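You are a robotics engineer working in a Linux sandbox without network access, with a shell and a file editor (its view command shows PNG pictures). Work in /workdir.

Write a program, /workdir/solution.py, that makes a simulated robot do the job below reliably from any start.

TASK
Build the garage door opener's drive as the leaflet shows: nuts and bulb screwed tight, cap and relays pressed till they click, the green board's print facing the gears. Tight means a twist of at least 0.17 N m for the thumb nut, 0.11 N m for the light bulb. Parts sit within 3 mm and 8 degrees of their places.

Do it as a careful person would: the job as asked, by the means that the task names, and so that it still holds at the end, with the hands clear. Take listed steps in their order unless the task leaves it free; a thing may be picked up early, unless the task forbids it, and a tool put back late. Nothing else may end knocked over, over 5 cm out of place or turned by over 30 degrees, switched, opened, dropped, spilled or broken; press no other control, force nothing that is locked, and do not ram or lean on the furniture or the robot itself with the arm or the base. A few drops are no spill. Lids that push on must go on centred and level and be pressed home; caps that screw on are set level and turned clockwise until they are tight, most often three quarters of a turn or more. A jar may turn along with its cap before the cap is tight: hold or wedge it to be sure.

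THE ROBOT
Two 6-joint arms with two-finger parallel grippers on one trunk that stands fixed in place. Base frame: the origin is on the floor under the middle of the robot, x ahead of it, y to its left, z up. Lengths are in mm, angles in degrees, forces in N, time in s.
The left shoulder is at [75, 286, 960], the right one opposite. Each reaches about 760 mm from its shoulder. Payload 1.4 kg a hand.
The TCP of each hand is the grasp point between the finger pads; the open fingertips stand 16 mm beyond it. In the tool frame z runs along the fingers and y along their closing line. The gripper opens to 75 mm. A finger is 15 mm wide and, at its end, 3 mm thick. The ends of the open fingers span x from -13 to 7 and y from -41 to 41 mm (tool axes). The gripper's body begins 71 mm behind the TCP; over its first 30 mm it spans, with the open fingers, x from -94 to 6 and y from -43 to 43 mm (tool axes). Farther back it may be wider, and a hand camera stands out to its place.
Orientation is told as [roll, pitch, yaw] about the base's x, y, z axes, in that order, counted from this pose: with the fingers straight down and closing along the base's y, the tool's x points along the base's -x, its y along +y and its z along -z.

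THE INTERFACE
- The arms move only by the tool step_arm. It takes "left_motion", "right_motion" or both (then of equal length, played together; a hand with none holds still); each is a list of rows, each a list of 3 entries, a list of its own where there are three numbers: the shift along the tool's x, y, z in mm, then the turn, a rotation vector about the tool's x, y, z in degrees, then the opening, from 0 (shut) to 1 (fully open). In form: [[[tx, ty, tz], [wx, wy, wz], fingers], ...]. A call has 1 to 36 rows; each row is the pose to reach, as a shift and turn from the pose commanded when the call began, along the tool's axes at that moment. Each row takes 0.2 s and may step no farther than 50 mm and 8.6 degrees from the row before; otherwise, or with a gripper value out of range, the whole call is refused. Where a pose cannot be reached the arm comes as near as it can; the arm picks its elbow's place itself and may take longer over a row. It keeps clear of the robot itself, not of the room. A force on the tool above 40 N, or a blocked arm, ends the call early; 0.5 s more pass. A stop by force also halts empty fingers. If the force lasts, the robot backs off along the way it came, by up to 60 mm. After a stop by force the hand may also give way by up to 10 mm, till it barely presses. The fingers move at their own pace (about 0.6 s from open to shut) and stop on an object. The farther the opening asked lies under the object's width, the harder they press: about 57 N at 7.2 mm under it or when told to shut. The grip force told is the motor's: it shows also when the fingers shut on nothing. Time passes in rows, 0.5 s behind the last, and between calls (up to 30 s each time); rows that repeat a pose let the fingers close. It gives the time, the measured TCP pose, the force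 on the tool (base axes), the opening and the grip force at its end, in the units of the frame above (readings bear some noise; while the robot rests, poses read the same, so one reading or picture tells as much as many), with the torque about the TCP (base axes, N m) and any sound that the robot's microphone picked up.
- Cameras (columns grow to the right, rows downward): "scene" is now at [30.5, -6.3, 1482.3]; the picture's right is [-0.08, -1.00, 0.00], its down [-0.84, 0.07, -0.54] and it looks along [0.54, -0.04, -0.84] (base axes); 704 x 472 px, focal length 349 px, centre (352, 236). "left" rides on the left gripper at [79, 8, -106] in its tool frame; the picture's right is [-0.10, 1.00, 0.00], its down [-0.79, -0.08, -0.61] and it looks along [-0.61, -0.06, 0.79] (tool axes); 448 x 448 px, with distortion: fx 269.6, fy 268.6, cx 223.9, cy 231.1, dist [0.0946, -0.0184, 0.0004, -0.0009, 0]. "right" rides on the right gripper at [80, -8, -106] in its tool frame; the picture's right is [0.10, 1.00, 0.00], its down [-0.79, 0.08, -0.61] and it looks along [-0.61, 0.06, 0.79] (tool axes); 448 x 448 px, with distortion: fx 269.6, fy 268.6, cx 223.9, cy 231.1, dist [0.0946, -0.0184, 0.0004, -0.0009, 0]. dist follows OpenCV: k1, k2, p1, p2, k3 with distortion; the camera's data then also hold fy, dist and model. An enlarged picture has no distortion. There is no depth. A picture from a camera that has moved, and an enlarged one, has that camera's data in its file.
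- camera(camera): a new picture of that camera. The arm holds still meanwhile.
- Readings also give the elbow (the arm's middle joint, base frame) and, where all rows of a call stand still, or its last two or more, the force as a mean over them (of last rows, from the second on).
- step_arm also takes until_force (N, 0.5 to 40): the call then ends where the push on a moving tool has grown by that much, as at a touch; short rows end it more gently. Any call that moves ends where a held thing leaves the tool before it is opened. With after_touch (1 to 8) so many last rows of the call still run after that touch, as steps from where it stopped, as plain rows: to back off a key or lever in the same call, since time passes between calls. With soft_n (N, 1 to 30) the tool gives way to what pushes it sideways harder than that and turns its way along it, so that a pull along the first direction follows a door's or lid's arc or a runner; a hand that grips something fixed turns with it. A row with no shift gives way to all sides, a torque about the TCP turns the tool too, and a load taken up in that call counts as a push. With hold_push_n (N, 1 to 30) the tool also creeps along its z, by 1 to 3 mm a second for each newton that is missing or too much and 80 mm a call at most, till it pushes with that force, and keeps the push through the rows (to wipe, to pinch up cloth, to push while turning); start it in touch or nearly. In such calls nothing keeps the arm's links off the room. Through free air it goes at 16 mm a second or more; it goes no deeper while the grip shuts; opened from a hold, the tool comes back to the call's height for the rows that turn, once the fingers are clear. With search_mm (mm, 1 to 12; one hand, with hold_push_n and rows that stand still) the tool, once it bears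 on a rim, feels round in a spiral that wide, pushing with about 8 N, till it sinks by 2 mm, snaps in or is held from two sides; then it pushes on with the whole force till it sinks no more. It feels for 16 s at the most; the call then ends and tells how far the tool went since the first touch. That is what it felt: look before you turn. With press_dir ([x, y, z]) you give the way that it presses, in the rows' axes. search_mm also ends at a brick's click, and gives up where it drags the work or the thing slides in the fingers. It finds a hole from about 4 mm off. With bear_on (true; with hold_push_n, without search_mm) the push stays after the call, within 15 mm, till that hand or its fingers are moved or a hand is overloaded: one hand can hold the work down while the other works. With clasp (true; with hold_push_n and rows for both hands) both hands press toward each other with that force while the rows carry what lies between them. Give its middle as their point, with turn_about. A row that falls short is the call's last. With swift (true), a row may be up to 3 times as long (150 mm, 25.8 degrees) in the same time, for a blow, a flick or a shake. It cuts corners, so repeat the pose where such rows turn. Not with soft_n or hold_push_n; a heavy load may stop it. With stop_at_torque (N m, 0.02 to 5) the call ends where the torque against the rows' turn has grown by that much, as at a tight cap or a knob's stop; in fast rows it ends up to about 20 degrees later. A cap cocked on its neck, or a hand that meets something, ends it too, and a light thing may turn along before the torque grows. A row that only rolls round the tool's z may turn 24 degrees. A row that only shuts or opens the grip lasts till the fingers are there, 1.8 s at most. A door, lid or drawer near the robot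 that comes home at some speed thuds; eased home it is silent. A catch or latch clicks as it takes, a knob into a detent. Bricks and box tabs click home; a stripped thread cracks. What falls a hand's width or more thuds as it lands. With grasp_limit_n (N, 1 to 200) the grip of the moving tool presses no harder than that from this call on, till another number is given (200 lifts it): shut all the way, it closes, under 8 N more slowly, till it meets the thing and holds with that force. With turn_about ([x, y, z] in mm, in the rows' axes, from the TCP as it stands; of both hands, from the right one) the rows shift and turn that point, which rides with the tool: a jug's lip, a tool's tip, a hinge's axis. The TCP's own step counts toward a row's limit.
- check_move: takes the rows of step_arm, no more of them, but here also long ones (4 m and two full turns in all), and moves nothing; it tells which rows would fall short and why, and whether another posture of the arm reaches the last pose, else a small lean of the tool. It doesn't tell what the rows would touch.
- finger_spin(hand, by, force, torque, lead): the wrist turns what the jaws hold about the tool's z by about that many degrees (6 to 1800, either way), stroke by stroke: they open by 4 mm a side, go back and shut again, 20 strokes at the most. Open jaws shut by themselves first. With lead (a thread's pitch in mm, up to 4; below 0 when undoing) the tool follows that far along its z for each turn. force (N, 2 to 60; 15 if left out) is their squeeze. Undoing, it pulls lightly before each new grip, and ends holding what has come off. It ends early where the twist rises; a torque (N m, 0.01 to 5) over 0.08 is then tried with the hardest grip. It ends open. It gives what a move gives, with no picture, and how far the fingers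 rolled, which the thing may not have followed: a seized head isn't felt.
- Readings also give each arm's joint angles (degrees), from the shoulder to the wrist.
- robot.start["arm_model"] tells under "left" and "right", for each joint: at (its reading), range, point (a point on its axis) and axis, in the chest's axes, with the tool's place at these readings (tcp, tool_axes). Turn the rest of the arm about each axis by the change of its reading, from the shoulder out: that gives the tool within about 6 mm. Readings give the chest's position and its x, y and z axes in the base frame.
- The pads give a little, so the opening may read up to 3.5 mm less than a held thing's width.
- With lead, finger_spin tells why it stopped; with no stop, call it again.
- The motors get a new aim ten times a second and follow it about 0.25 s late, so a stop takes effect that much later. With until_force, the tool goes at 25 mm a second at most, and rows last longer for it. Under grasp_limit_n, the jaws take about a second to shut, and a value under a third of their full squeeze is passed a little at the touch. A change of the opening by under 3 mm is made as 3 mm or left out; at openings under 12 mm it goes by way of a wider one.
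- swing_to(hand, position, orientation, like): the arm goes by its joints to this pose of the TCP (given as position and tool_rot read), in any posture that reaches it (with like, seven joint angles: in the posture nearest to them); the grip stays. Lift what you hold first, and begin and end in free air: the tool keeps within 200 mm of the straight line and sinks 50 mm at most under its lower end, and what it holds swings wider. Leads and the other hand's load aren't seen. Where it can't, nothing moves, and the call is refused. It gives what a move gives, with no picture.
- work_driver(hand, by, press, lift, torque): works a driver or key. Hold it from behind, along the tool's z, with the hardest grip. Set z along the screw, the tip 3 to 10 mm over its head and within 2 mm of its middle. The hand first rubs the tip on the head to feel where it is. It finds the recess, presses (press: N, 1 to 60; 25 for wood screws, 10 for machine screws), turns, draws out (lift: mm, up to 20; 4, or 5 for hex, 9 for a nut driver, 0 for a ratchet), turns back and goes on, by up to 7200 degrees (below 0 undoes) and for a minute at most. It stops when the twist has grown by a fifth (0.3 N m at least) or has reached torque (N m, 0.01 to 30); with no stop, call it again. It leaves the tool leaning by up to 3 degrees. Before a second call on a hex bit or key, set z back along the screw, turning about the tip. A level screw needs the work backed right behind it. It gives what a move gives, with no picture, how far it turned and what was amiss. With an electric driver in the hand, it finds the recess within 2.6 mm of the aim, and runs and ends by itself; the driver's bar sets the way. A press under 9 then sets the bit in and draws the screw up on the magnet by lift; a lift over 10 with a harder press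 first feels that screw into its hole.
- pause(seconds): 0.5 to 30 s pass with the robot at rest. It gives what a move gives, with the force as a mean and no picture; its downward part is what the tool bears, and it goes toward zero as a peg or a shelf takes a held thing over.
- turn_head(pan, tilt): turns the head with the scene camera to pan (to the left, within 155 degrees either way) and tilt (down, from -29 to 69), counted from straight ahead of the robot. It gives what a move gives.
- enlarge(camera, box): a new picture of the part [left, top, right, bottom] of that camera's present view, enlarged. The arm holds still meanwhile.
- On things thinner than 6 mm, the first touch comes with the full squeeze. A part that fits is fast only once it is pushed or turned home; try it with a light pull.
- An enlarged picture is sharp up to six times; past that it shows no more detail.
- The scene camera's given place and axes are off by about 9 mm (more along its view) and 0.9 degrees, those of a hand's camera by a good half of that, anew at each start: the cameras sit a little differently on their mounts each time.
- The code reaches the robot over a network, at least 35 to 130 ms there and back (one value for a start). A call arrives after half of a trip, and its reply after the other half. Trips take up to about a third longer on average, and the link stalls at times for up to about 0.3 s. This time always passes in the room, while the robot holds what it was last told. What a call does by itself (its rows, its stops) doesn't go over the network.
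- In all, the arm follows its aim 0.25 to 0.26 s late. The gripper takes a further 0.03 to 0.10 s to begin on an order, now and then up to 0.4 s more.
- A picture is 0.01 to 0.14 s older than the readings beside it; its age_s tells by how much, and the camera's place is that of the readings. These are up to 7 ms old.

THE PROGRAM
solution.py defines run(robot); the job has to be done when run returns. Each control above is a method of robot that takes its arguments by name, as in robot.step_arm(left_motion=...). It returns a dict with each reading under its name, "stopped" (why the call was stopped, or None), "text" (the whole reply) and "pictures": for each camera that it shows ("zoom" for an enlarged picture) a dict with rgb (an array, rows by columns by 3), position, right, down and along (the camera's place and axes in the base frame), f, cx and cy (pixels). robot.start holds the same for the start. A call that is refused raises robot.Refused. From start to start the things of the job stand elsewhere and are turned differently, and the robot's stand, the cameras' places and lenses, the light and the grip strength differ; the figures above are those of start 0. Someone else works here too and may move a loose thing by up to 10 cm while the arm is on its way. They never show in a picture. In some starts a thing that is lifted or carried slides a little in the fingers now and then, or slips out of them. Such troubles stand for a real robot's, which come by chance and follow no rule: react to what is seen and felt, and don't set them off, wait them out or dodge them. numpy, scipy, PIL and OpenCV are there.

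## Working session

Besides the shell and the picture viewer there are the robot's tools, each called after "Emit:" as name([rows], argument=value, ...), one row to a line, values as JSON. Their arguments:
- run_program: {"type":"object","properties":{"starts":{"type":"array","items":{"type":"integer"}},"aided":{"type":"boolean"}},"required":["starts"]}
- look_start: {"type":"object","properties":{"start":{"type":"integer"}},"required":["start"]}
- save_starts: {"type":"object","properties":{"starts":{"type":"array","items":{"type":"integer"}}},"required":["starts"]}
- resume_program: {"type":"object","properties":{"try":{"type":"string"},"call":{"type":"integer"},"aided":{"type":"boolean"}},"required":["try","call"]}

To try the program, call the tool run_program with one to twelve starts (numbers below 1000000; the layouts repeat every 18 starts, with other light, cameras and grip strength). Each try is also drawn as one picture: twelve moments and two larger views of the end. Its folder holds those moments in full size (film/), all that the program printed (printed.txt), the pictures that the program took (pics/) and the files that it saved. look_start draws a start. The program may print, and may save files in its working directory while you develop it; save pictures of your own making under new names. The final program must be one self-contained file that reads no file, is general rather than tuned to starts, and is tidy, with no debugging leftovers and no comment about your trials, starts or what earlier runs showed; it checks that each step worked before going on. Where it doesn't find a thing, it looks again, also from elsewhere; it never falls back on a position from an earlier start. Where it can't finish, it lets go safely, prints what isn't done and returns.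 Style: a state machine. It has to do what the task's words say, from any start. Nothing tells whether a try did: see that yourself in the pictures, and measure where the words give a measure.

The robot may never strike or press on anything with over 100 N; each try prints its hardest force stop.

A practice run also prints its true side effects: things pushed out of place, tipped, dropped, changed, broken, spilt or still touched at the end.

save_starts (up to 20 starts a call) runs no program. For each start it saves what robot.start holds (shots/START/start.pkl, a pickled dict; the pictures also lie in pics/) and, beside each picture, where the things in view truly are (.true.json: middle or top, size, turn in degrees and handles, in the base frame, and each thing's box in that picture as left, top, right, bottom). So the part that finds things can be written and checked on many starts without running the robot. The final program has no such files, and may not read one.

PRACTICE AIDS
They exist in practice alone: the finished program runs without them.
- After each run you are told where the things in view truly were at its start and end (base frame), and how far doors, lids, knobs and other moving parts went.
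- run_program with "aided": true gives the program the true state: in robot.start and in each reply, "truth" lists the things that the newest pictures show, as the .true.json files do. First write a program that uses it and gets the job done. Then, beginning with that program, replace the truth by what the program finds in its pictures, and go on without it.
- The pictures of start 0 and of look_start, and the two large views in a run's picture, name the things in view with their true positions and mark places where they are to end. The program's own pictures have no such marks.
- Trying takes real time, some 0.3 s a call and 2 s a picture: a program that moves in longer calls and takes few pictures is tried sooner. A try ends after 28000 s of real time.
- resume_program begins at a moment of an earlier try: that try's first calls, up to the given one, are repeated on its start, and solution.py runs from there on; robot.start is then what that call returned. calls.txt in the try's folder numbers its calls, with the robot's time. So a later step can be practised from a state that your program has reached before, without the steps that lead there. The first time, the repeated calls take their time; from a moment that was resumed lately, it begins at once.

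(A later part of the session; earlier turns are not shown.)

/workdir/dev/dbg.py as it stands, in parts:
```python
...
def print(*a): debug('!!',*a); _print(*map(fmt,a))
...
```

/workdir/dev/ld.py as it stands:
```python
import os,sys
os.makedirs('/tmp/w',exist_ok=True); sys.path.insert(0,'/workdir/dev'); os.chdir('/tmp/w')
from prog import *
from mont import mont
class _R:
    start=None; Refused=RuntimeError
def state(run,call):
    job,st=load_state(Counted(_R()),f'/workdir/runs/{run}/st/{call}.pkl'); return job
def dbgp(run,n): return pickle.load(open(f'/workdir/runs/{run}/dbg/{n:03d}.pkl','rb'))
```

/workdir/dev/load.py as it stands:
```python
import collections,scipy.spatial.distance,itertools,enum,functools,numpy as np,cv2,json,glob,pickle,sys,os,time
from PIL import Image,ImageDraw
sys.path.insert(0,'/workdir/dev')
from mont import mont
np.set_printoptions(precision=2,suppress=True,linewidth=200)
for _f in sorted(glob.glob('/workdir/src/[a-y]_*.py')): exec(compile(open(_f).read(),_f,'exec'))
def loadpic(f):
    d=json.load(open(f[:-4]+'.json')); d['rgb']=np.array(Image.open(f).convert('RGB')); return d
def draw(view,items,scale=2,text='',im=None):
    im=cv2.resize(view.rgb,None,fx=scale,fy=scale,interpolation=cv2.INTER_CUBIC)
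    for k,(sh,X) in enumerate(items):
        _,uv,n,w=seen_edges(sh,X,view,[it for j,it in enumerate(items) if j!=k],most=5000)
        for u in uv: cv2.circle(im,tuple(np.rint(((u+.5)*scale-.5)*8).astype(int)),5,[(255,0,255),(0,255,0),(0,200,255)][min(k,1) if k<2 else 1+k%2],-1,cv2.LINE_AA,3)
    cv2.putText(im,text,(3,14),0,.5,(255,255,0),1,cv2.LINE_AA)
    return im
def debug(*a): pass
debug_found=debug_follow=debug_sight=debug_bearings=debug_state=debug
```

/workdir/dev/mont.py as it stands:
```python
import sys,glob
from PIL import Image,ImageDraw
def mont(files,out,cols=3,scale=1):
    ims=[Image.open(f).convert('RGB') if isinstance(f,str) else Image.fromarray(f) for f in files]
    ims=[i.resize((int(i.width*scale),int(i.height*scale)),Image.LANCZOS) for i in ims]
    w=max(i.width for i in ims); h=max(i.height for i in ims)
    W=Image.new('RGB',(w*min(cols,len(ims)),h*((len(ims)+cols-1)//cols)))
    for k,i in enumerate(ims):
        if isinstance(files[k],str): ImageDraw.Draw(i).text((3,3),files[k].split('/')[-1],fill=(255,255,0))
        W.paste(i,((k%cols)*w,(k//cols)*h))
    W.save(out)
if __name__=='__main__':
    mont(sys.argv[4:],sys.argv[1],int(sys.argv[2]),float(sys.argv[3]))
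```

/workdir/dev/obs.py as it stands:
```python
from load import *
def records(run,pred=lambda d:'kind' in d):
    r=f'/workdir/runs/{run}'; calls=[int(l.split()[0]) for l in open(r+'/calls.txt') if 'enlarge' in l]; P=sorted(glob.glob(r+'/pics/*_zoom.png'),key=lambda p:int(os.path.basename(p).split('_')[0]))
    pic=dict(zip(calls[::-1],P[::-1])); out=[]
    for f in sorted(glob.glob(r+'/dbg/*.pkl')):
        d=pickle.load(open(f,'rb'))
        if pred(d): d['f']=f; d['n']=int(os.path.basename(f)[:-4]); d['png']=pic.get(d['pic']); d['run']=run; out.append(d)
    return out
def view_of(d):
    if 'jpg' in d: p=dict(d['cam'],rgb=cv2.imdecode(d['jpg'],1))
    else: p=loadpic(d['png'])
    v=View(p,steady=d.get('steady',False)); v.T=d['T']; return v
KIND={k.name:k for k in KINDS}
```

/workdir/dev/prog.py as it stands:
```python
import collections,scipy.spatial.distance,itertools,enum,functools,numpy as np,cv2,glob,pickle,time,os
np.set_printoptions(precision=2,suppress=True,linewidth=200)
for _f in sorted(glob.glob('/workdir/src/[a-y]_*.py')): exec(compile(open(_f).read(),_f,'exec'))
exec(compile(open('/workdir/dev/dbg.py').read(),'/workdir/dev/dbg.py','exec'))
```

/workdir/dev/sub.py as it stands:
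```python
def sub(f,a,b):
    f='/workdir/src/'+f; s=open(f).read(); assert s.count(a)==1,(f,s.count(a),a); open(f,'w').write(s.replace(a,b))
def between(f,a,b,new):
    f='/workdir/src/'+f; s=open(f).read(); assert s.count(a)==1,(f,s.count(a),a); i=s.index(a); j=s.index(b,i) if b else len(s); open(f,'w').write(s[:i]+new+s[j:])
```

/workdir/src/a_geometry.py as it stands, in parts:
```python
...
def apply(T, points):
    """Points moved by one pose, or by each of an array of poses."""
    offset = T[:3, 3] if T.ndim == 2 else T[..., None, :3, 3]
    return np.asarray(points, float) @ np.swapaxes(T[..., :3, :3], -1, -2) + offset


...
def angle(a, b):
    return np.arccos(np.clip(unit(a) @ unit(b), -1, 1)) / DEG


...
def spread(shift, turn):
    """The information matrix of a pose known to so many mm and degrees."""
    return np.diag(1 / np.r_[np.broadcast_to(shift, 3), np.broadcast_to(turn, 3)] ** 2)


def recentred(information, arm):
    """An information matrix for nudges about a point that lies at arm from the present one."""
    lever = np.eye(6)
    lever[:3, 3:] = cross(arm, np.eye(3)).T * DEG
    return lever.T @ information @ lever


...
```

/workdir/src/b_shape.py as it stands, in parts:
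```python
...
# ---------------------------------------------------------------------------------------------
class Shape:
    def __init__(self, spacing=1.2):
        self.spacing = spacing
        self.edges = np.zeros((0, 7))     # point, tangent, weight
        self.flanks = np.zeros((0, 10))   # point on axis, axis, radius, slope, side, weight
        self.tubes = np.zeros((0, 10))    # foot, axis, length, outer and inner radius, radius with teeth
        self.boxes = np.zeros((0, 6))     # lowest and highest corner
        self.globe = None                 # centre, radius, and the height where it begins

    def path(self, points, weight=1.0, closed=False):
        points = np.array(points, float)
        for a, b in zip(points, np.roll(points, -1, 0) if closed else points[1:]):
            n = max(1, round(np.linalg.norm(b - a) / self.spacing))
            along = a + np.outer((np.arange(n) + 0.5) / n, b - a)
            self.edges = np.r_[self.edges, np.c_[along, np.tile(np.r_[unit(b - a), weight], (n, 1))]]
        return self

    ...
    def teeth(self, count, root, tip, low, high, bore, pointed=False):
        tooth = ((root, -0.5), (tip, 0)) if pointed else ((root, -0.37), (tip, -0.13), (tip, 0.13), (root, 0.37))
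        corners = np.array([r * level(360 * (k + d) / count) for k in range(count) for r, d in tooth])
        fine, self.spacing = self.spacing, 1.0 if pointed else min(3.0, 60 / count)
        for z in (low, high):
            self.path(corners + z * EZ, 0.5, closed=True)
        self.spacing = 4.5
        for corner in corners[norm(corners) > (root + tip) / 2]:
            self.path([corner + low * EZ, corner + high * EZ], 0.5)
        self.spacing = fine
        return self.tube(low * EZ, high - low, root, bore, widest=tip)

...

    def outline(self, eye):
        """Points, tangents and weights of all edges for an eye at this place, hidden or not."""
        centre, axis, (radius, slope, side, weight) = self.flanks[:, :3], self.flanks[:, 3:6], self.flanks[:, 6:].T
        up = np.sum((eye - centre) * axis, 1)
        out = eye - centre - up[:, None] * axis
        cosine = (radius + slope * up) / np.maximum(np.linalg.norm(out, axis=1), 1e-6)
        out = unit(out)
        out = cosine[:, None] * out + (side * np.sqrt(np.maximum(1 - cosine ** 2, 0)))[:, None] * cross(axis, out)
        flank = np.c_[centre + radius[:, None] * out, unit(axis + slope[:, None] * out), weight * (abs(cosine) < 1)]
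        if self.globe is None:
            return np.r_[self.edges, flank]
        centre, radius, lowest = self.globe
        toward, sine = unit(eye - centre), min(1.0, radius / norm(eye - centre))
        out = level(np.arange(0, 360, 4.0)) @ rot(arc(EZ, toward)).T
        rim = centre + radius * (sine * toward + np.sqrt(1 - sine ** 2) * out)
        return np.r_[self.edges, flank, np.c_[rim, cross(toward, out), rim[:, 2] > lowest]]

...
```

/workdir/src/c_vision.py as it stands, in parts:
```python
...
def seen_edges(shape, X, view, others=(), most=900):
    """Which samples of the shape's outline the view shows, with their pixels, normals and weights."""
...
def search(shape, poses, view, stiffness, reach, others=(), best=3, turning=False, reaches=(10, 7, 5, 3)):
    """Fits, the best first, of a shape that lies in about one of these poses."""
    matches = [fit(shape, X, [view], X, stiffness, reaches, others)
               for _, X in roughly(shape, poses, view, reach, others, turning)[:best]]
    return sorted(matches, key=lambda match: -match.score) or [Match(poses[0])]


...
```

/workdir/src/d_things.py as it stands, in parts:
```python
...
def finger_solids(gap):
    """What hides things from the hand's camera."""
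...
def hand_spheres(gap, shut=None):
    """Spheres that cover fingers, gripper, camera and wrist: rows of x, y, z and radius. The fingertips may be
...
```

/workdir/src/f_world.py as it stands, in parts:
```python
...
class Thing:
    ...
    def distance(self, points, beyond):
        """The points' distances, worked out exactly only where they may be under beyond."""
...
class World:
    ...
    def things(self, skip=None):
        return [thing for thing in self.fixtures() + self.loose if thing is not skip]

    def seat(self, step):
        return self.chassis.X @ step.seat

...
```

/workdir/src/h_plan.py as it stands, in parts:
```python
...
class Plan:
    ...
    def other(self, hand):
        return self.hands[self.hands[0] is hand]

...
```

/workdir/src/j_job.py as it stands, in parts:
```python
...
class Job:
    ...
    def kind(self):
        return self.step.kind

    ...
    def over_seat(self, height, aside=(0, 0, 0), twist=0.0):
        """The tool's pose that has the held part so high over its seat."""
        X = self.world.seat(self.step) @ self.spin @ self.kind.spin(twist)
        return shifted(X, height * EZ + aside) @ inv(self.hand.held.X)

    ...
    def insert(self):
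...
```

View /tmp/m.png

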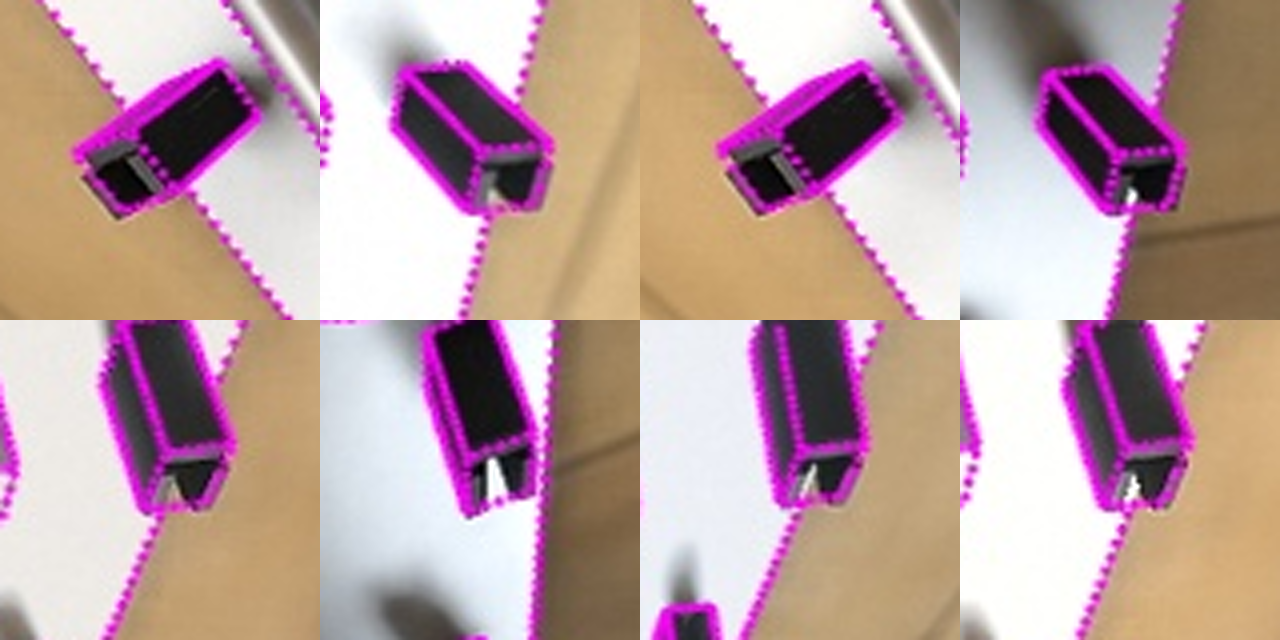

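```bash
cd /workdir/dev; python - <<'E'
from sub import *
sub('b_shape.py',"""    def outline(self, eye):""","""    def joined(self, other, at, weight):
        \"\"\"This shape with another one set into it; the other's edges count so much, and its teeth not at all.\"\"\"
        whole, edges = Shape(), other.edges[other.edges[:, 6] != self.TOOTH]
        whole.edges = np.r_[self.edges, np.c_[edges[:, :3] + at, edges[:, 3:6], edges[:, 6] * weight]]
        whole.flanks = np.r_[self.flanks, np.c_[other.flanks[:, :3] + at, other.flanks[:, 3:9], other.flanks[:, 9] * weight]]
        whole.tubes = np.r_[self.tubes, np.c_[other.tubes[:, :3] + at, other.tubes[:, 3:]]]
        whole.boxes = np.r_[self.boxes, other.boxes + np.tile(at, 2)]
        return whole

    def outline(self, eye):""")
sub('b_shape.py',"""class Shape:
    def __init__""","""class Shape:
    TOOTH = 0.49        # the weight of a tooth's edges

    def __init__""")
sub('b_shape.py',"self.path(corners + z * EZ, 0.5, closed=True)","self.path(corners + z * EZ, self.TOOTH, closed=True)")
sub('b_shape.py',"self.path([corner + low * EZ, corner + high * EZ], 0.5)","self.path([corner + low * EZ, corner + high * EZ], self.TOOTH)")
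E
cat > comp.py <<'E'
from obs import *
from mont import mont
np.set_printoptions(precision=1,suppress=True)
def built(n,w=.5):
    s=CHASSIS
    for st in STEPS[:n]: s=s.joined(st.kind.shape,st.seat[:3,3],w)
    return s
run,n,ids=sys.argv[1],int(sys.argv[2]),list(map(int,sys.argv[3:])); S=built(n); ims=[]; st=STEPS[n]
for d in records(run,lambda d:'q' in d):
    if d['n'] not in ids: continue
    v=view_of(d); others=[(finger_solids(d['gap']),d['tool'])]
    import builtins
    c=[int(f[:-4]) for f in os.listdir(f'/workdir/runs/{run}/st')]
    X=d['X']; m=search(S,[X],v,spread(5,1.2),15,others,turning=True)[0]; m=fit(S,m.X,[v],m.X,spread(4,1),(5,3,3),others)
    tcp=d['tool'][:3,3]; C=np.linalg.inv(recentred(m.information,tcp-m.X[:3,3])+spread(10,3))
    print(d['n'],d['tag'],'->',round(m.score,2),int(m.count),'tcp in chassis: old',apply(inv(X),tcp),'new',apply(inv(m.X),tcp),'sd',10*np.sqrt(np.diag(C))[:3])
    im=v.rgb.copy()
    for u in seen_edges(S,m.X,v,others,3000)[1]: cv2.circle(im,tuple(np.rint(u*8).astype(int)),5,(255,0,255),-1,cv2.LINE_AA,3)
    ims.append(im)
cv2.imwrite(f'/tmp/c_{run}.png',np.hstack(ims[:3])[...,::-1])
E
python comp.py 014_start30 12 168 169 170 172 174 176 178 180; python comp.py 014_start18 12 184 186 187; python comp.py 014_start20 16 222 226 232; python comp.py 014_start33 16 240 243 246 254 258; python -c "
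import cv2,numpy as np
cv2.imwrite('/tmp/m.png',np.vstack([cv2.imread(f'/tmp/c_014_start{s}.png') for s in (30,18,20)]))"
```

```text
169 chassis 0.64 -> 0.52 150 tcp in chassis: old [-24.6  66.2  87.4] new [-24.3  65.7  88.4] sd [0.6 0.9 1.3]
170 chassis 0.72 -> 0.56 159 tcp in chassis: old [-23.4  62.8  85.2] new [-23.6  61.3  87.2] sd [0.4 0.8 1.2]
172 chassis 0.64 -> 0.51 158 tcp in chassis: old [-26.   64.6  91.7] new [-26.2  63.9  92.4] sd [0.6 0.7 1.4]
174 chassis 0.71 -> 0.5 148 tcp in chassis: old [-23.   66.4  83.5] new [-23.3  64.8  85.4] sd [0.4 0.9 1.4]
176 chassis 0.64 -> 0.51 154 tcp in chassis: old [-27.3  61.8  91.8] new [-27.   61.8  92.3] sd [0.6 0.7 1.4]
178 chassis 0.67 -> 0.53 150 tcp in chassis: old [-23.   71.2  90.3] new [-24.   70.1  91.3] sd [0.6 0.8 1.3]
180 chassis 0.71 -> 0.53 150 tcp in chassis: old [-23.4  64.5  84.6] new [-23.3  63.3  86.6] sd [0.4 0.9 1.3]
184 chassis 0.72 -> 0.59 187 tcp in chassis: old [-22.8  64.7 109. ] new [-23.7  64.8 111.5] sd [0.7 0.9 1.4]
186 chassis 0.67 -> 0.64 246 tcp in chassis: old [-26.2  62.8  94.7] new [-24.9  64.3  93.6] sd [0.8 0.7 0.7]
187 chassis 0.65 -> 0.32 231 tcp in chassis: old [-21.8  60.9 101.1] new [-21.1  61.  102.1] sd [1.1 1.  1.3]
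222 chassis 0.67 -> 0.33 145 tcp in chassis: old [-99.7  53.1 103.7] new [-96.6  53.6 104.9] sd [1.  0.7 1.3]
226 chassis 0.44 -> 0.29 218 tcp in chassis: old [-98.   57.9 104.3] new [-94.7  62.3 104.9] sd [1.4 1.  1.5]
232 chassis 0.72 -> 0.42 153 tcp in chassis: old [-98.5  58.3 106.2] new [-95.1  59.3 104.2] sd [1.2 0.7 1. ]
240 chassis 0.52 -> 0.63 124 tcp in chassis: old [-96.   51.4 116.6] new [-95.4  53.5 115.7] sd [0.7 1.  1.1]
243 chassis 0.39 -> 0.68 133 tcp in chassis: old [-95.6  48.5 118.4] new [-96.4  56.6 119.9] sd [0.8 1.1 1.2]
246 chassis 0.50 -> 0.59 184 tcp in chassis: old [-94.9  30.8 103.8] new [-87.2  34.5 103.9] sd [0.9 1.2 1.3]
254 chassis 0.46 -> 0.55 169 tcp in chassis: old [-97.4  54.1  86.8] new [-98.4  54.9  84.2] sd [0.4 1.2 1.2]
258 chassis 0.65 -> 0.56 178 tcp in chassis: old [-91.3  49.7  81.5] new [-95.1  53.3  79.9] sd [0.6 1.  1.4]
```

View /tmp/m.png

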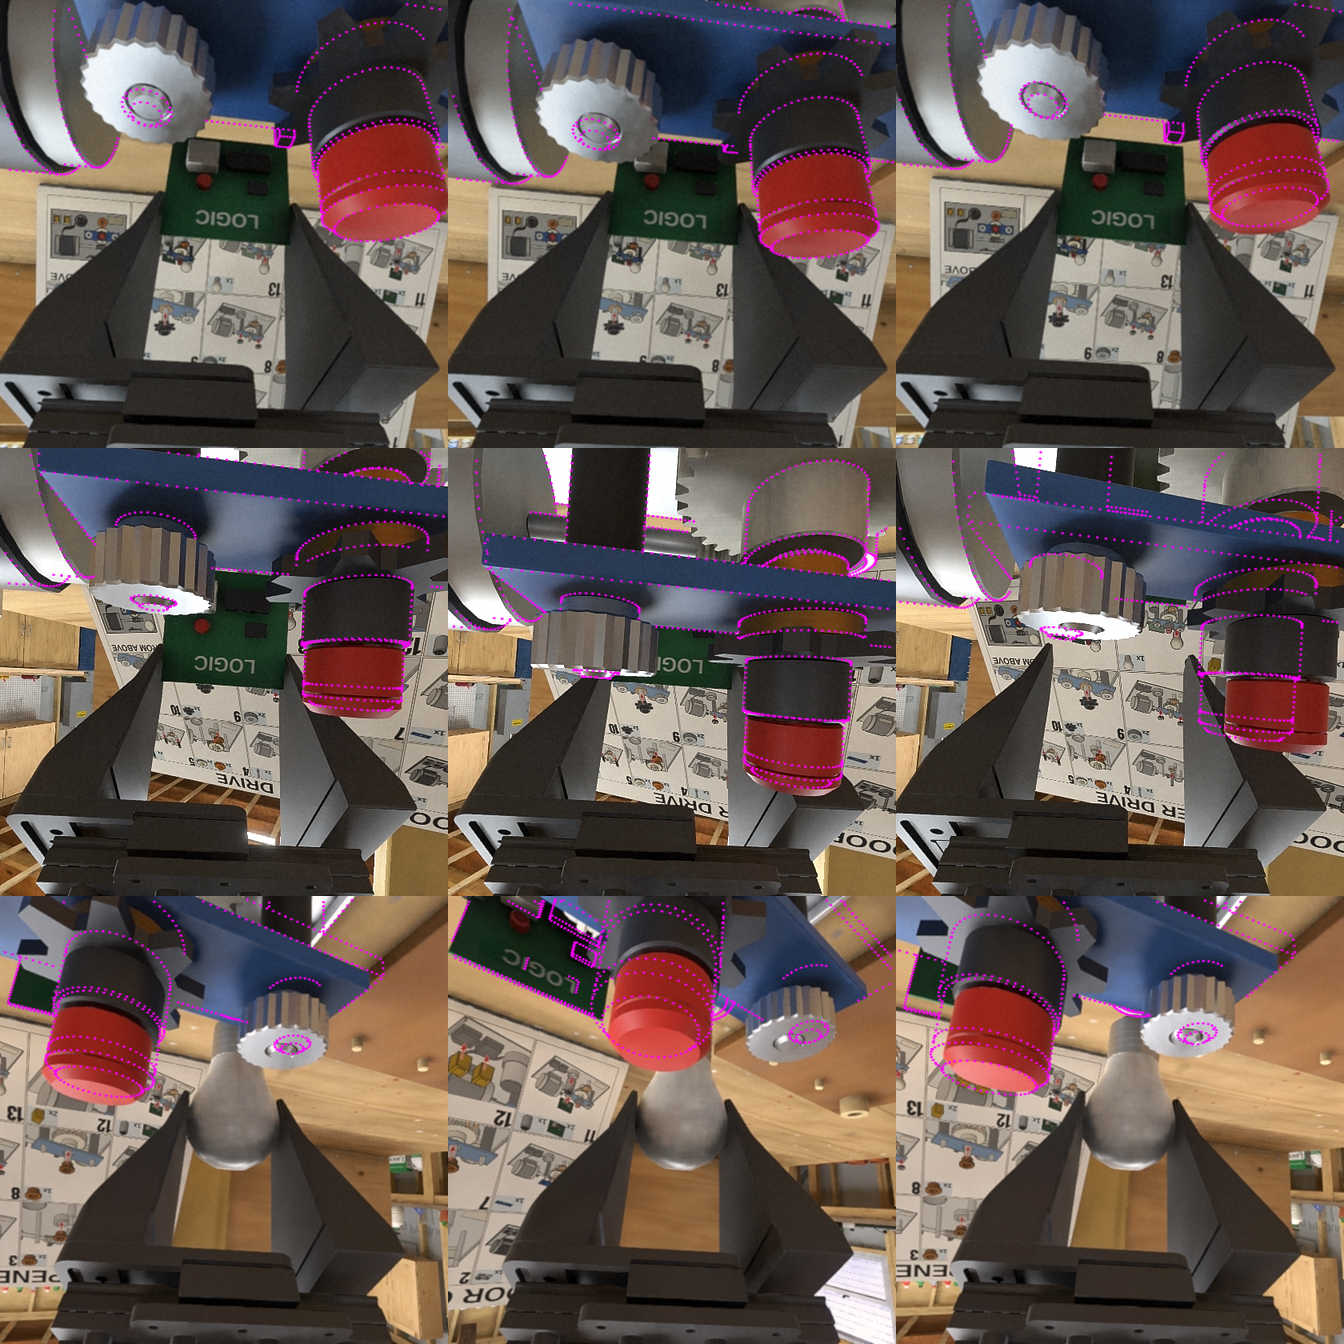

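```bash
cd /workdir/dev; cat > /tmp/t.py <<'E'
import sys; sys.path.insert(0,'/workdir/dev')
from ld import *
import builtins; print=builtins.print
np.set_printoptions(precision=0,suppress=True)
for s in (30,19,18,20,24,27,28,33):
  run=f'014_start{s}'; L=open(f'/workdir/runs/{run}/log.txt').read().split('\n')
  for i,l in enumerate(L):
    if l.startswith('INSERT board'):
        c=[x for x in L[:i] if x.startswith('CARRY')][-1]; c=int(c.split('call=')[1].split()[0]); j=state(run,c); W=j.world; h=j.hand
        zs=[]
        for x in L[i+1:]:
            if not x.startswith(' '): break
            if 'lowered' in x: zs.append(x.split(']')[0].split()[-1])
        out=''
        for z in (20,0):
            T=j.over_seat(z); sp=hand_spheres(j.width); p=apply(T,sp[:,:3]); best=min(((t.distance(p,99)-sp[:,3]).min(),t.kind.name if t.kind else 'fix',tuple(sp[np.argmin(t.distance(p,99)-sp[:,3]),:3].round())) for t in W.things())
            out+=f' z{z}: {best[0]:.0f} {best[1]} {np.array(best[2])} cap@{apply(inv(T)@W.chassis.X,np.r_[BOSS,116])}'
        print(s,h.side[0],'lean',round(angle(T[:3,2],-EZ)),'w',round(j.width),'held',h.held.X[:3,3],out,' '.join(zs[:9]))
E
python /tmp/t.py
```

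```text
30 r lean 30 w 60 held [21. -0. 48.]  z20: 21 fix [  4. -33.  -2.] cap@[ 42.  21. -68.] z0: 9 fix [  5. -32.  14.] cap@[ 32.  21. -85.] 22.4 20.7 21.6 20.9 20.7 21.6 19.6 19.9 19.7
30 r lean 30 w 60 held [21.  0. 48.]  z20: 21 fix [  4. -33.  -2.] cap@[ 43.  21. -67.] z0: 9 fix [  5. -32.  14.] cap@[ 32.  21. -85.] 23.6 17.2 0.53
19 l lean 51 w 2 held [25.  0. 52.]  z20: 29 fix [ 5. -2. 14.] cap@[-31. -77. -20.] z0: 14 fix [ 5.  2. 14.] cap@[-47. -77. -32.] 25.7 26.2 25.8 24.7 26.4 24.8 24.4 23.7 27.7
19 l lean 49 w 2 held [25.  0. 52.]  z20: 29 fix [ 5. -2. 14.] cap@[-30. -77. -21.] z0: 15 fix [ 5.  2. 14.] cap@[-45. -77. -34.] 26.3 26.7 25.7 25.7 25.7 25.4 25.6 25.3 18.7
18 r lean 52 w 60 held [36. -0. 39.]  z20: 6 limit gear [  84.    0. -112.] cap@[ 13.  22. -77.] z0: -11 cap [-12.  40. -88.] cap@[ -2.  22. -89.] 26.2 25.5 14.4 13.6
20 r lean 39 w 60 held [28. -0. 44.]  z20: 21 fix [  3. -36. -20.] cap@[ 31.  20. -73.] z0: 6 cap [-12.   0. -88.] cap@[ 18.  20. -89.] 24.8 14.8 -0.93
24 r lean 44 w 60 held [27.  1. 48.]  z20: 13 cap [ -3.  45. -63.] cap@[ 21.  21. -70.] z0: -2 cap [-12.  40. -88.] cap@[  7.  21. -84.] 13.7 4.2
27 l lean 32 w 1 held [25.  0. 55.]  z20: 32 fix [ 5. -2. 14.] cap@[ -6. -77. -31.] z0: 24 fix [ 5. -2. 14.] cap@[-16. -77. -48.] 15.9 0.49
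28 r lean 51 w 2 held [29. -0. 51.]  z20: 10 fix [  84.    0. -112.] cap@[-53.  77.  11.] z0: 3 fix [  84.    0. -112.] cap@[-68.  77.  -2.] 24.3 14.9 0.1
33 r lean 50 w 60 held [36. -0. 40.]  z20: 8 limit gear [  84.    0. -112.] cap@[ 18.  19. -77.] z0: -7 cap [-12.   0. -88.] cap@[  3.  18. -90.] 26.2 13.5
```

```bash
cd /workdir; ls; wc -l src/*; cat solution.py
```

```text
dev
pics
runs
shots
solution.py
src
start0
   138 src/a_geometry.py
   168 src/b_shape.py
   239 src/c_vision.py
   353 src/d_things.py
   115 src/e_arm.py
   316 src/f_world.py
   213 src/g_hand.py
   291 src/h_plan.py
   544 src/j_job.py
  2377 total
import sys,os
sys.path.insert(0,'/workdir/dev')
from prog import *
def run(robot):
    s=int(os.getcwd().split('start')[-1])
    dev_run(robot,only=(lambda st:STEPS.index(st)>11) if s>=100 else None,limit=5400)
```

```bash
cd /workdir; cat src/a_geometry.py src/b_shape.py
```

```text
# ---------------------------------------------------------------------------------------------
# Geometry: poses are 4 x 4 matrices, lengths are in mm and angles in degrees
# ---------------------------------------------------------------------------------------------
EX, EY, EZ = np.eye(3)
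DEG = np.pi / 180
FINGERS_DOWN = np.diag([-1.0, 1.0, -1.0])


def norm(v):
    return np.linalg.norm(v, axis=-1)


def unit(v):
    v = np.asarray(v, float)
    return v / np.maximum(norm(v), 1e-9)[..., None]


def cross(a, b):
    a, b = np.asarray(a, float), np.asarray(b, float)
    return a[..., [1, 2, 0]] * b[..., [2, 0, 1]] - a[..., [2, 0, 1]] * b[..., [1, 2, 0]]


def rot(vector):
    """The rotation matrix of a rotation vector."""
    return cv2.Rodrigues(np.asarray(vector, float) * DEG)[0]


def rotvec(R):
    """The rotation vectors of rotation matrices."""
    skew = (R[..., [2, 0, 1], [1, 2, 0]] - R[..., [1, 2, 0], [2, 0, 1]]) / 2
    cosine = (R[..., 0, 0] + R[..., 1, 1] + R[..., 2, 2] - 1) / 2
    return unit(skew) * np.arctan2(norm(skew), cosine)[..., None] / DEG


def turns(axis, degrees):
    """Rotation matrices about the x, y or z axis (0, 1, 2), for any array of angles."""
    degrees = np.asarray(degrees, float)
    R = np.zeros(degrees.shape + (3, 3))
    a, b = (axis + 1) % 3, (axis + 2) % 3
    R[..., axis, axis] = 1
    R[..., a, a] = R[..., b, b] = np.cos(degrees * DEG)
    R[..., b, a] = np.sin(degrees * DEG)
    R[..., a, b] = -R[..., b, a]
    return R


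def pose(R=np.eye(3), at=(0, 0, 0)):
    T = np.zeros(np.broadcast_shapes(R.shape[:-2], np.shape(at)[:-1]) + (4, 4))
    T[..., :3, :3], T[..., :3, 3], T[..., 3, 3] = R, at, 1
    return T


def inv(T):
    back = np.swapaxes(T[..., :3, :3], -1, -2)
    return pose(back, -(back @ T[..., :3, 3:])[..., 0])


def apply(T, points):
    """Points moved by one pose, or by each of an array of poses."""
    offset = T[:3, 3] if T.ndim == 2 else T[..., None, :3, 3]
    return np.asarray(points, float) @ np.swapaxes(T[..., :3, :3], -1, -2) + offset


def shifted(T, by):
    return pose(T[..., :3, :3], T[..., :3, 3] + by)


def turned(T, vector, about):
    """T turned about a point; the vector and the point are in T's parent frame."""
    R = rot(vector)
    return pose(R, about - R @ about) @ T


def nudged(T, step):
    """T shifted by step[:3] and turned about its own origin by step[3:], in its parent's axes."""
    return pose(rot(step[3:]) @ T[:3, :3], T[:3, 3] + step[:3])


def difference(A, B):
    """The step that nudges B to A."""
    return np.concatenate([A[..., :3, 3] - B[..., :3, 3], rotvec(A @ inv(B))], -1)


def angle(a, b):
    return np.arccos(np.clip(unit(a) @ unit(b), -1, 1)) / DEG


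def arc(a, b):
    """The shortest rotation vector that takes direction a to direction b."""
    axis = cross(a, b)
    if norm(axis) < 1e-6:
        axis = cross(a, EX if abs(unit(a)[0]) < 0.9 else EY)
    return unit(axis) * angle(a, b)


def heading(v):
    return np.arctan2(v[..., 1], v[..., 0]) / DEG


def level(bearing):
    """The horizontal unit vector of a heading."""
    return turns(2, bearing)[..., 0]


def wrap(degrees, period=360):
    return (degrees + period / 2) % period - period / 2


def aim(bearing, lean, roll=0.0):
    """Tool axes: fingers down with the camera behind, leant toward the bearing, then sideways."""
    return turns(2, bearing) @ turns(1, -np.asarray(lean)) @ turns(0, roll) @ FINGERS_DOWN


def from_rpy(rpy):
    return aim(rpy[2], -rpy[1], rpy[0])


def to_rpy(R):
    R = R @ FINGERS_DOWN
    return [heading(R[2, [2, 1]]), -np.arcsin(R[2, 0]) / DEG, heading(R[:, 0])]


def spread(shift, turn):
    """The information matrix of a pose known to so many mm and degrees."""
    return np.diag(1 / np.r_[np.broadcast_to(shift, 3), np.broadcast_to(turn, 3)] ** 2)


def recentred(information, arm):
    """An information matrix for nudges about a point that lies at arm from the present one."""
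    lever = np.eye(6)
    lever[:3, 3:] = cross(arm, np.eye(3)).T * DEG
    return lever.T @ information @ lever


def in_axes(information, R):
    """An information matrix given along the axes R, restated in their parent's axes."""
    both = np.kron(np.eye(2), R[:3, :3])
    return both @ information @ both.T
# ---------------------------------------------------------------------------------------------
# Shapes: the edges that a camera can see of a thing, and the solids that hide or block others
# ---------------------------------------------------------------------------------------------
class Shape:
    TOOTH = 0.49        # the weight of a tooth's edges

    def __init__(self, spacing=1.2):
        self.spacing = spacing
        self.edges = np.zeros((0, 7))     # point, tangent, weight
        self.flanks = np.zeros((0, 10))   # point on axis, axis, radius, slope, side, weight
        self.tubes = np.zeros((0, 10))    # foot, axis, length, outer and inner radius, radius with teeth
        self.boxes = np.zeros((0, 6))     # lowest and highest corner
        self.globe = None                 # centre, radius, and the height where it begins

    def path(self, points, weight=1.0, closed=False):
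        points = np.array(points, float)
        for a, b in zip(points, np.roll(points, -1, 0) if closed else points[1:]):
            n = max(1, round(np.linalg.norm(b - a) / self.spacing))
            along = a + np.outer((np.arange(n) + 0.5) / n, b - a)
            self.edges = np.r_[self.edges, np.c_[along, np.tile(np.r_[unit(b - a), weight], (n, 1))]]
        return self

    def ring(self, centre, radius, axis=EZ, weight=1.0):
        n = max(14, round(2 * np.pi * radius / self.spacing))
        u = unit(cross(axis, EY))
        phi = np.arange(n)[:, None] * 2 * np.pi / n
        out = np.cos(phi) * u + np.sin(phi) * cross(axis, u)
        self.edges = np.r_[self.edges, np.c_[centre + radius * out, cross(axis, out), np.full(n, weight)]]
        return self

    def lathe(self, profile, at=(0, 0, 0), axis=EZ, bore=0.0):
        """A turned body. The profile lists (radius, height, weight of the edge there), upward."""
        at = np.array(at, float)
        for r, h, weight in profile:
            self.ring(at + h * axis, r, axis, weight)
        for (r0, h0, _), (r1, h1, _) in zip(profile, profile[1:]):
            if h1 <= h0:
                continue
            n = max(1, round((h1 - h0) / self.spacing))
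            for t in (np.arange(n) + 0.5) / n:
                row = np.r_[at + (h0 + t * (h1 - h0)) * axis, axis, r0 + t * (r1 - r0), (r1 - r0) / (h1 - h0)]
                self.flanks = np.r_[self.flanks, [np.r_[row, 1, 1], np.r_[row, -1, 1]]]
            self.tube(at + h0 * axis, h1 - h0, min(r0, r1), bore, axis, max(r0, r1))
        return self

    def ball(self, height, radius, lowest):
        """A globe on the z axis, above the given latitude."""
        latitudes = np.linspace(lowest, 88, 9) * DEG
        profile = np.c_[radius * np.cos(latitudes), height + radius * np.sin(latitudes)]
        for (r0, h0), (r1, h1) in zip(profile, profile[1:]):
            self.tube(h0 * EZ, h1 - h0, min(r0, r1), widest=max(r0, r1))
        self.globe = height * EZ, radius, profile[0, 1]
        return self

    def tube(self, foot, length, outer, inner=0.0, axis=EZ, widest=0.0):
        self.tubes = np.r_[self.tubes, [np.r_[foot, axis, length, outer, inner, max(outer, widest)]]]
        return self

    def teeth(self, count, root, tip, low, high, bore, pointed=False):
        tooth = ((root, -0.5), (tip, 0)) if pointed else ((root, -0.37), (tip, -0.13), (tip, 0.13), (root, 0.37))
        corners = np.array([r * level(360 * (k + d) / count) for k in range(count) for r, d in tooth])
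        fine, self.spacing = self.spacing, 1.0 if pointed else min(3.0, 60 / count)
        for z in (low, high):
            self.path(corners + z * EZ, self.TOOTH, closed=True)
        self.spacing = 4.5
        for corner in corners[norm(corners) > (root + tip) / 2]:
            self.path([corner + low * EZ, corner + high * EZ], self.TOOTH)
        self.spacing = fine
        return self.tube(low * EZ, high - low, root, bore, widest=tip)

    def box(self, low, high, weight=1.0):
        self.boxes = np.r_[self.boxes, [np.r_[low, high]]]
        if weight:
            corners = [(low[0], low[1]), (high[0], low[1]), (high[0], high[1]), (low[0], high[1])]
            for z in (low[2], high[2]):
                self.path([(*c, z) for c in corners], weight, closed=True)
            for c in corners:
                self.path([(*c, low[2]), (*c, high[2])], weight)
        return self

    def bevelled_box(self, low, high, bevel):
        for k, inset in enumerate(bevel * (1 - np.eye(3))):
            self.box(low + inset, high - inset, 0)
            for face in (low[k], high[k]):
                corners = np.where([(0, 0), (0, 1), (1, 1), (1, 0)], np.delete(high, k) - bevel, np.delete(low, k) + bevel)
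                self.path(np.insert(corners, k, face, 1), 0.7, closed=True)
        return self

    def joined(self, other, at, weight):
        """This shape with another one set into it; the other's edges count so much, and its teeth not at all."""
        whole, edges = Shape(), other.edges[other.edges[:, 6] != self.TOOTH]
        whole.edges = np.r_[self.edges, np.c_[edges[:, :3] + at, edges[:, 3:6], edges[:, 6] * weight]]
        whole.flanks = np.r_[self.flanks, np.c_[other.flanks[:, :3] + at, other.flanks[:, 3:9], other.flanks[:, 9] * weight]]
        whole.tubes = np.r_[self.tubes, np.c_[other.tubes[:, :3] + at, other.tubes[:, 3:]]]
        whole.boxes = np.r_[self.boxes, other.boxes + np.tile(at, 2)]
        return whole

    def outline(self, eye):
        """Points, tangents and weights of all edges for an eye at this place, hidden or not."""
        centre, axis, (radius, slope, side, weight) = self.flanks[:, :3], self.flanks[:, 3:6], self.flanks[:, 6:].T
        up = np.sum((eye - centre) * axis, 1)
        out = eye - centre - up[:, None] * axis
        cosine = (radius + slope * up) / np.maximum(np.linalg.norm(out, axis=1), 1e-6)
        out = unit(out)
        out = cosine[:, None] * out + (side * np.sqrt(np.maximum(1 - cosine ** 2, 0)))[:, None] * cross(axis, out)
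        flank = np.c_[centre + radius[:, None] * out, unit(axis + slope[:, None] * out), weight * (abs(cosine) < 1)]
        if self.globe is None:
            return np.r_[self.edges, flank]
        centre, radius, lowest = self.globe
        toward, sine = unit(eye - centre), min(1.0, radius / norm(eye - centre))
        out = level(np.arange(0, 360, 4.0)) @ rot(arc(EZ, toward)).T
        rim = centre + radius * (sine * toward + np.sqrt(1 - sine ** 2) * out)
        return np.r_[self.edges, flank, np.c_[rim, cross(toward, out), rim[:, 2] > lowest]]

    def hulls(self):
        """For each solid, points whose convex hull it is."""
        phi = np.arange(14)[:, None] * 2 * np.pi / 14
        for row in self.tubes:
            u = unit(cross(row[3:6], EY))
            rim = row[:3] + (row[7] + row[9]) / 2 * (np.cos(phi) * u + np.sin(phi) * cross(row[3:6], u))
            yield np.r_[rim, rim + row[6] * row[3:6]]
        for row in self.boxes:
            yield np.array(list(itertools.product(*row.reshape(2, 3).T)))

    def hides(self, points, eye, grow=-0.12):
        """Which points the solids, grown by so much, hide from the eye."""
        ray = (points - eye).astype(np.float32)
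        end = (1 - 0.3 / np.linalg.norm(ray, axis=1))[:, None]
        hidden = np.zeros(len(points), bool)
        with np.errstate(divide='ignore', invalid='ignore'):
            if len(self.boxes):
                near, far = 0, end
                for k in range(3):
                    a = (self.boxes[:, k] - grow - eye[k]).astype(np.float32) / ray[:, k, None]
                    b = (self.boxes[:, k + 3] + grow - eye[k]).astype(np.float32) / ray[:, k, None]
                    near, far = np.maximum(near, np.minimum(a, b)), np.minimum(far, np.maximum(a, b))
                hidden |= (near < far).any(1)
            if len(self.tubes):
                axis, (length, outer, inner) = self.tubes[:, 3:6], self.tubes[:, 6:9].T
                start = eye - self.tubes[:, :3]
                height, climb = np.sum(start * axis, 1), ray @ axis.T
                start = start - height[:, None] * axis
                a, b = (-grow - height) / climb, (length + grow - height) / climb
                square = np.sum(ray ** 2, 1)[:, None] - climb ** 2
                middle = -(ray @ start.T) / square
                miss = np.sum(start ** 2, 1) - middle ** 2 * square
                half = np.sqrt(((outer + grow) ** 2 - miss) / square)
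                near = np.maximum(np.maximum(np.minimum(a, b), middle - half), 0)
                far = np.minimum(np.minimum(np.maximum(a, b), middle + half), end)
                half = np.sqrt((np.where(inner > 0, inner - grow, 0) ** 2 - miss) / square)
                hidden |= ((near < far) & ~((near > middle - half) & (far < middle + half))).any(1)
        return hidden

    def distance(self, points):
        """How far each point is from the nearest solid; bores count as filled."""
        best = np.full(len(points), 1e3)
        if len(self.boxes):
            out = np.maximum(self.boxes[:, :3] - points[:, None], points[:, None] - self.boxes[:, 3:])
            best = np.min(np.linalg.norm(np.maximum(out, 0), axis=2) + np.minimum(out.max(2), 0), 1)
        if len(self.tubes):
            axis, length, outer = self.tubes[:, 3:6], self.tubes[:, 6], self.tubes[:, 9]
            off = points[:, None] - self.tubes[:, :3]
            height = np.sum(off * axis, 2)
            side = np.sqrt(np.maximum(np.sum(off ** 2, 2) - height ** 2, 0)) - outer
            over = np.maximum(-height, height - length)
            gap = np.hypot(np.maximum(side, 0), np.maximum(over, 0)) + np.minimum(np.maximum(side, over), 0)
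            best = np.minimum(best, gap.min(1))
        return best
```

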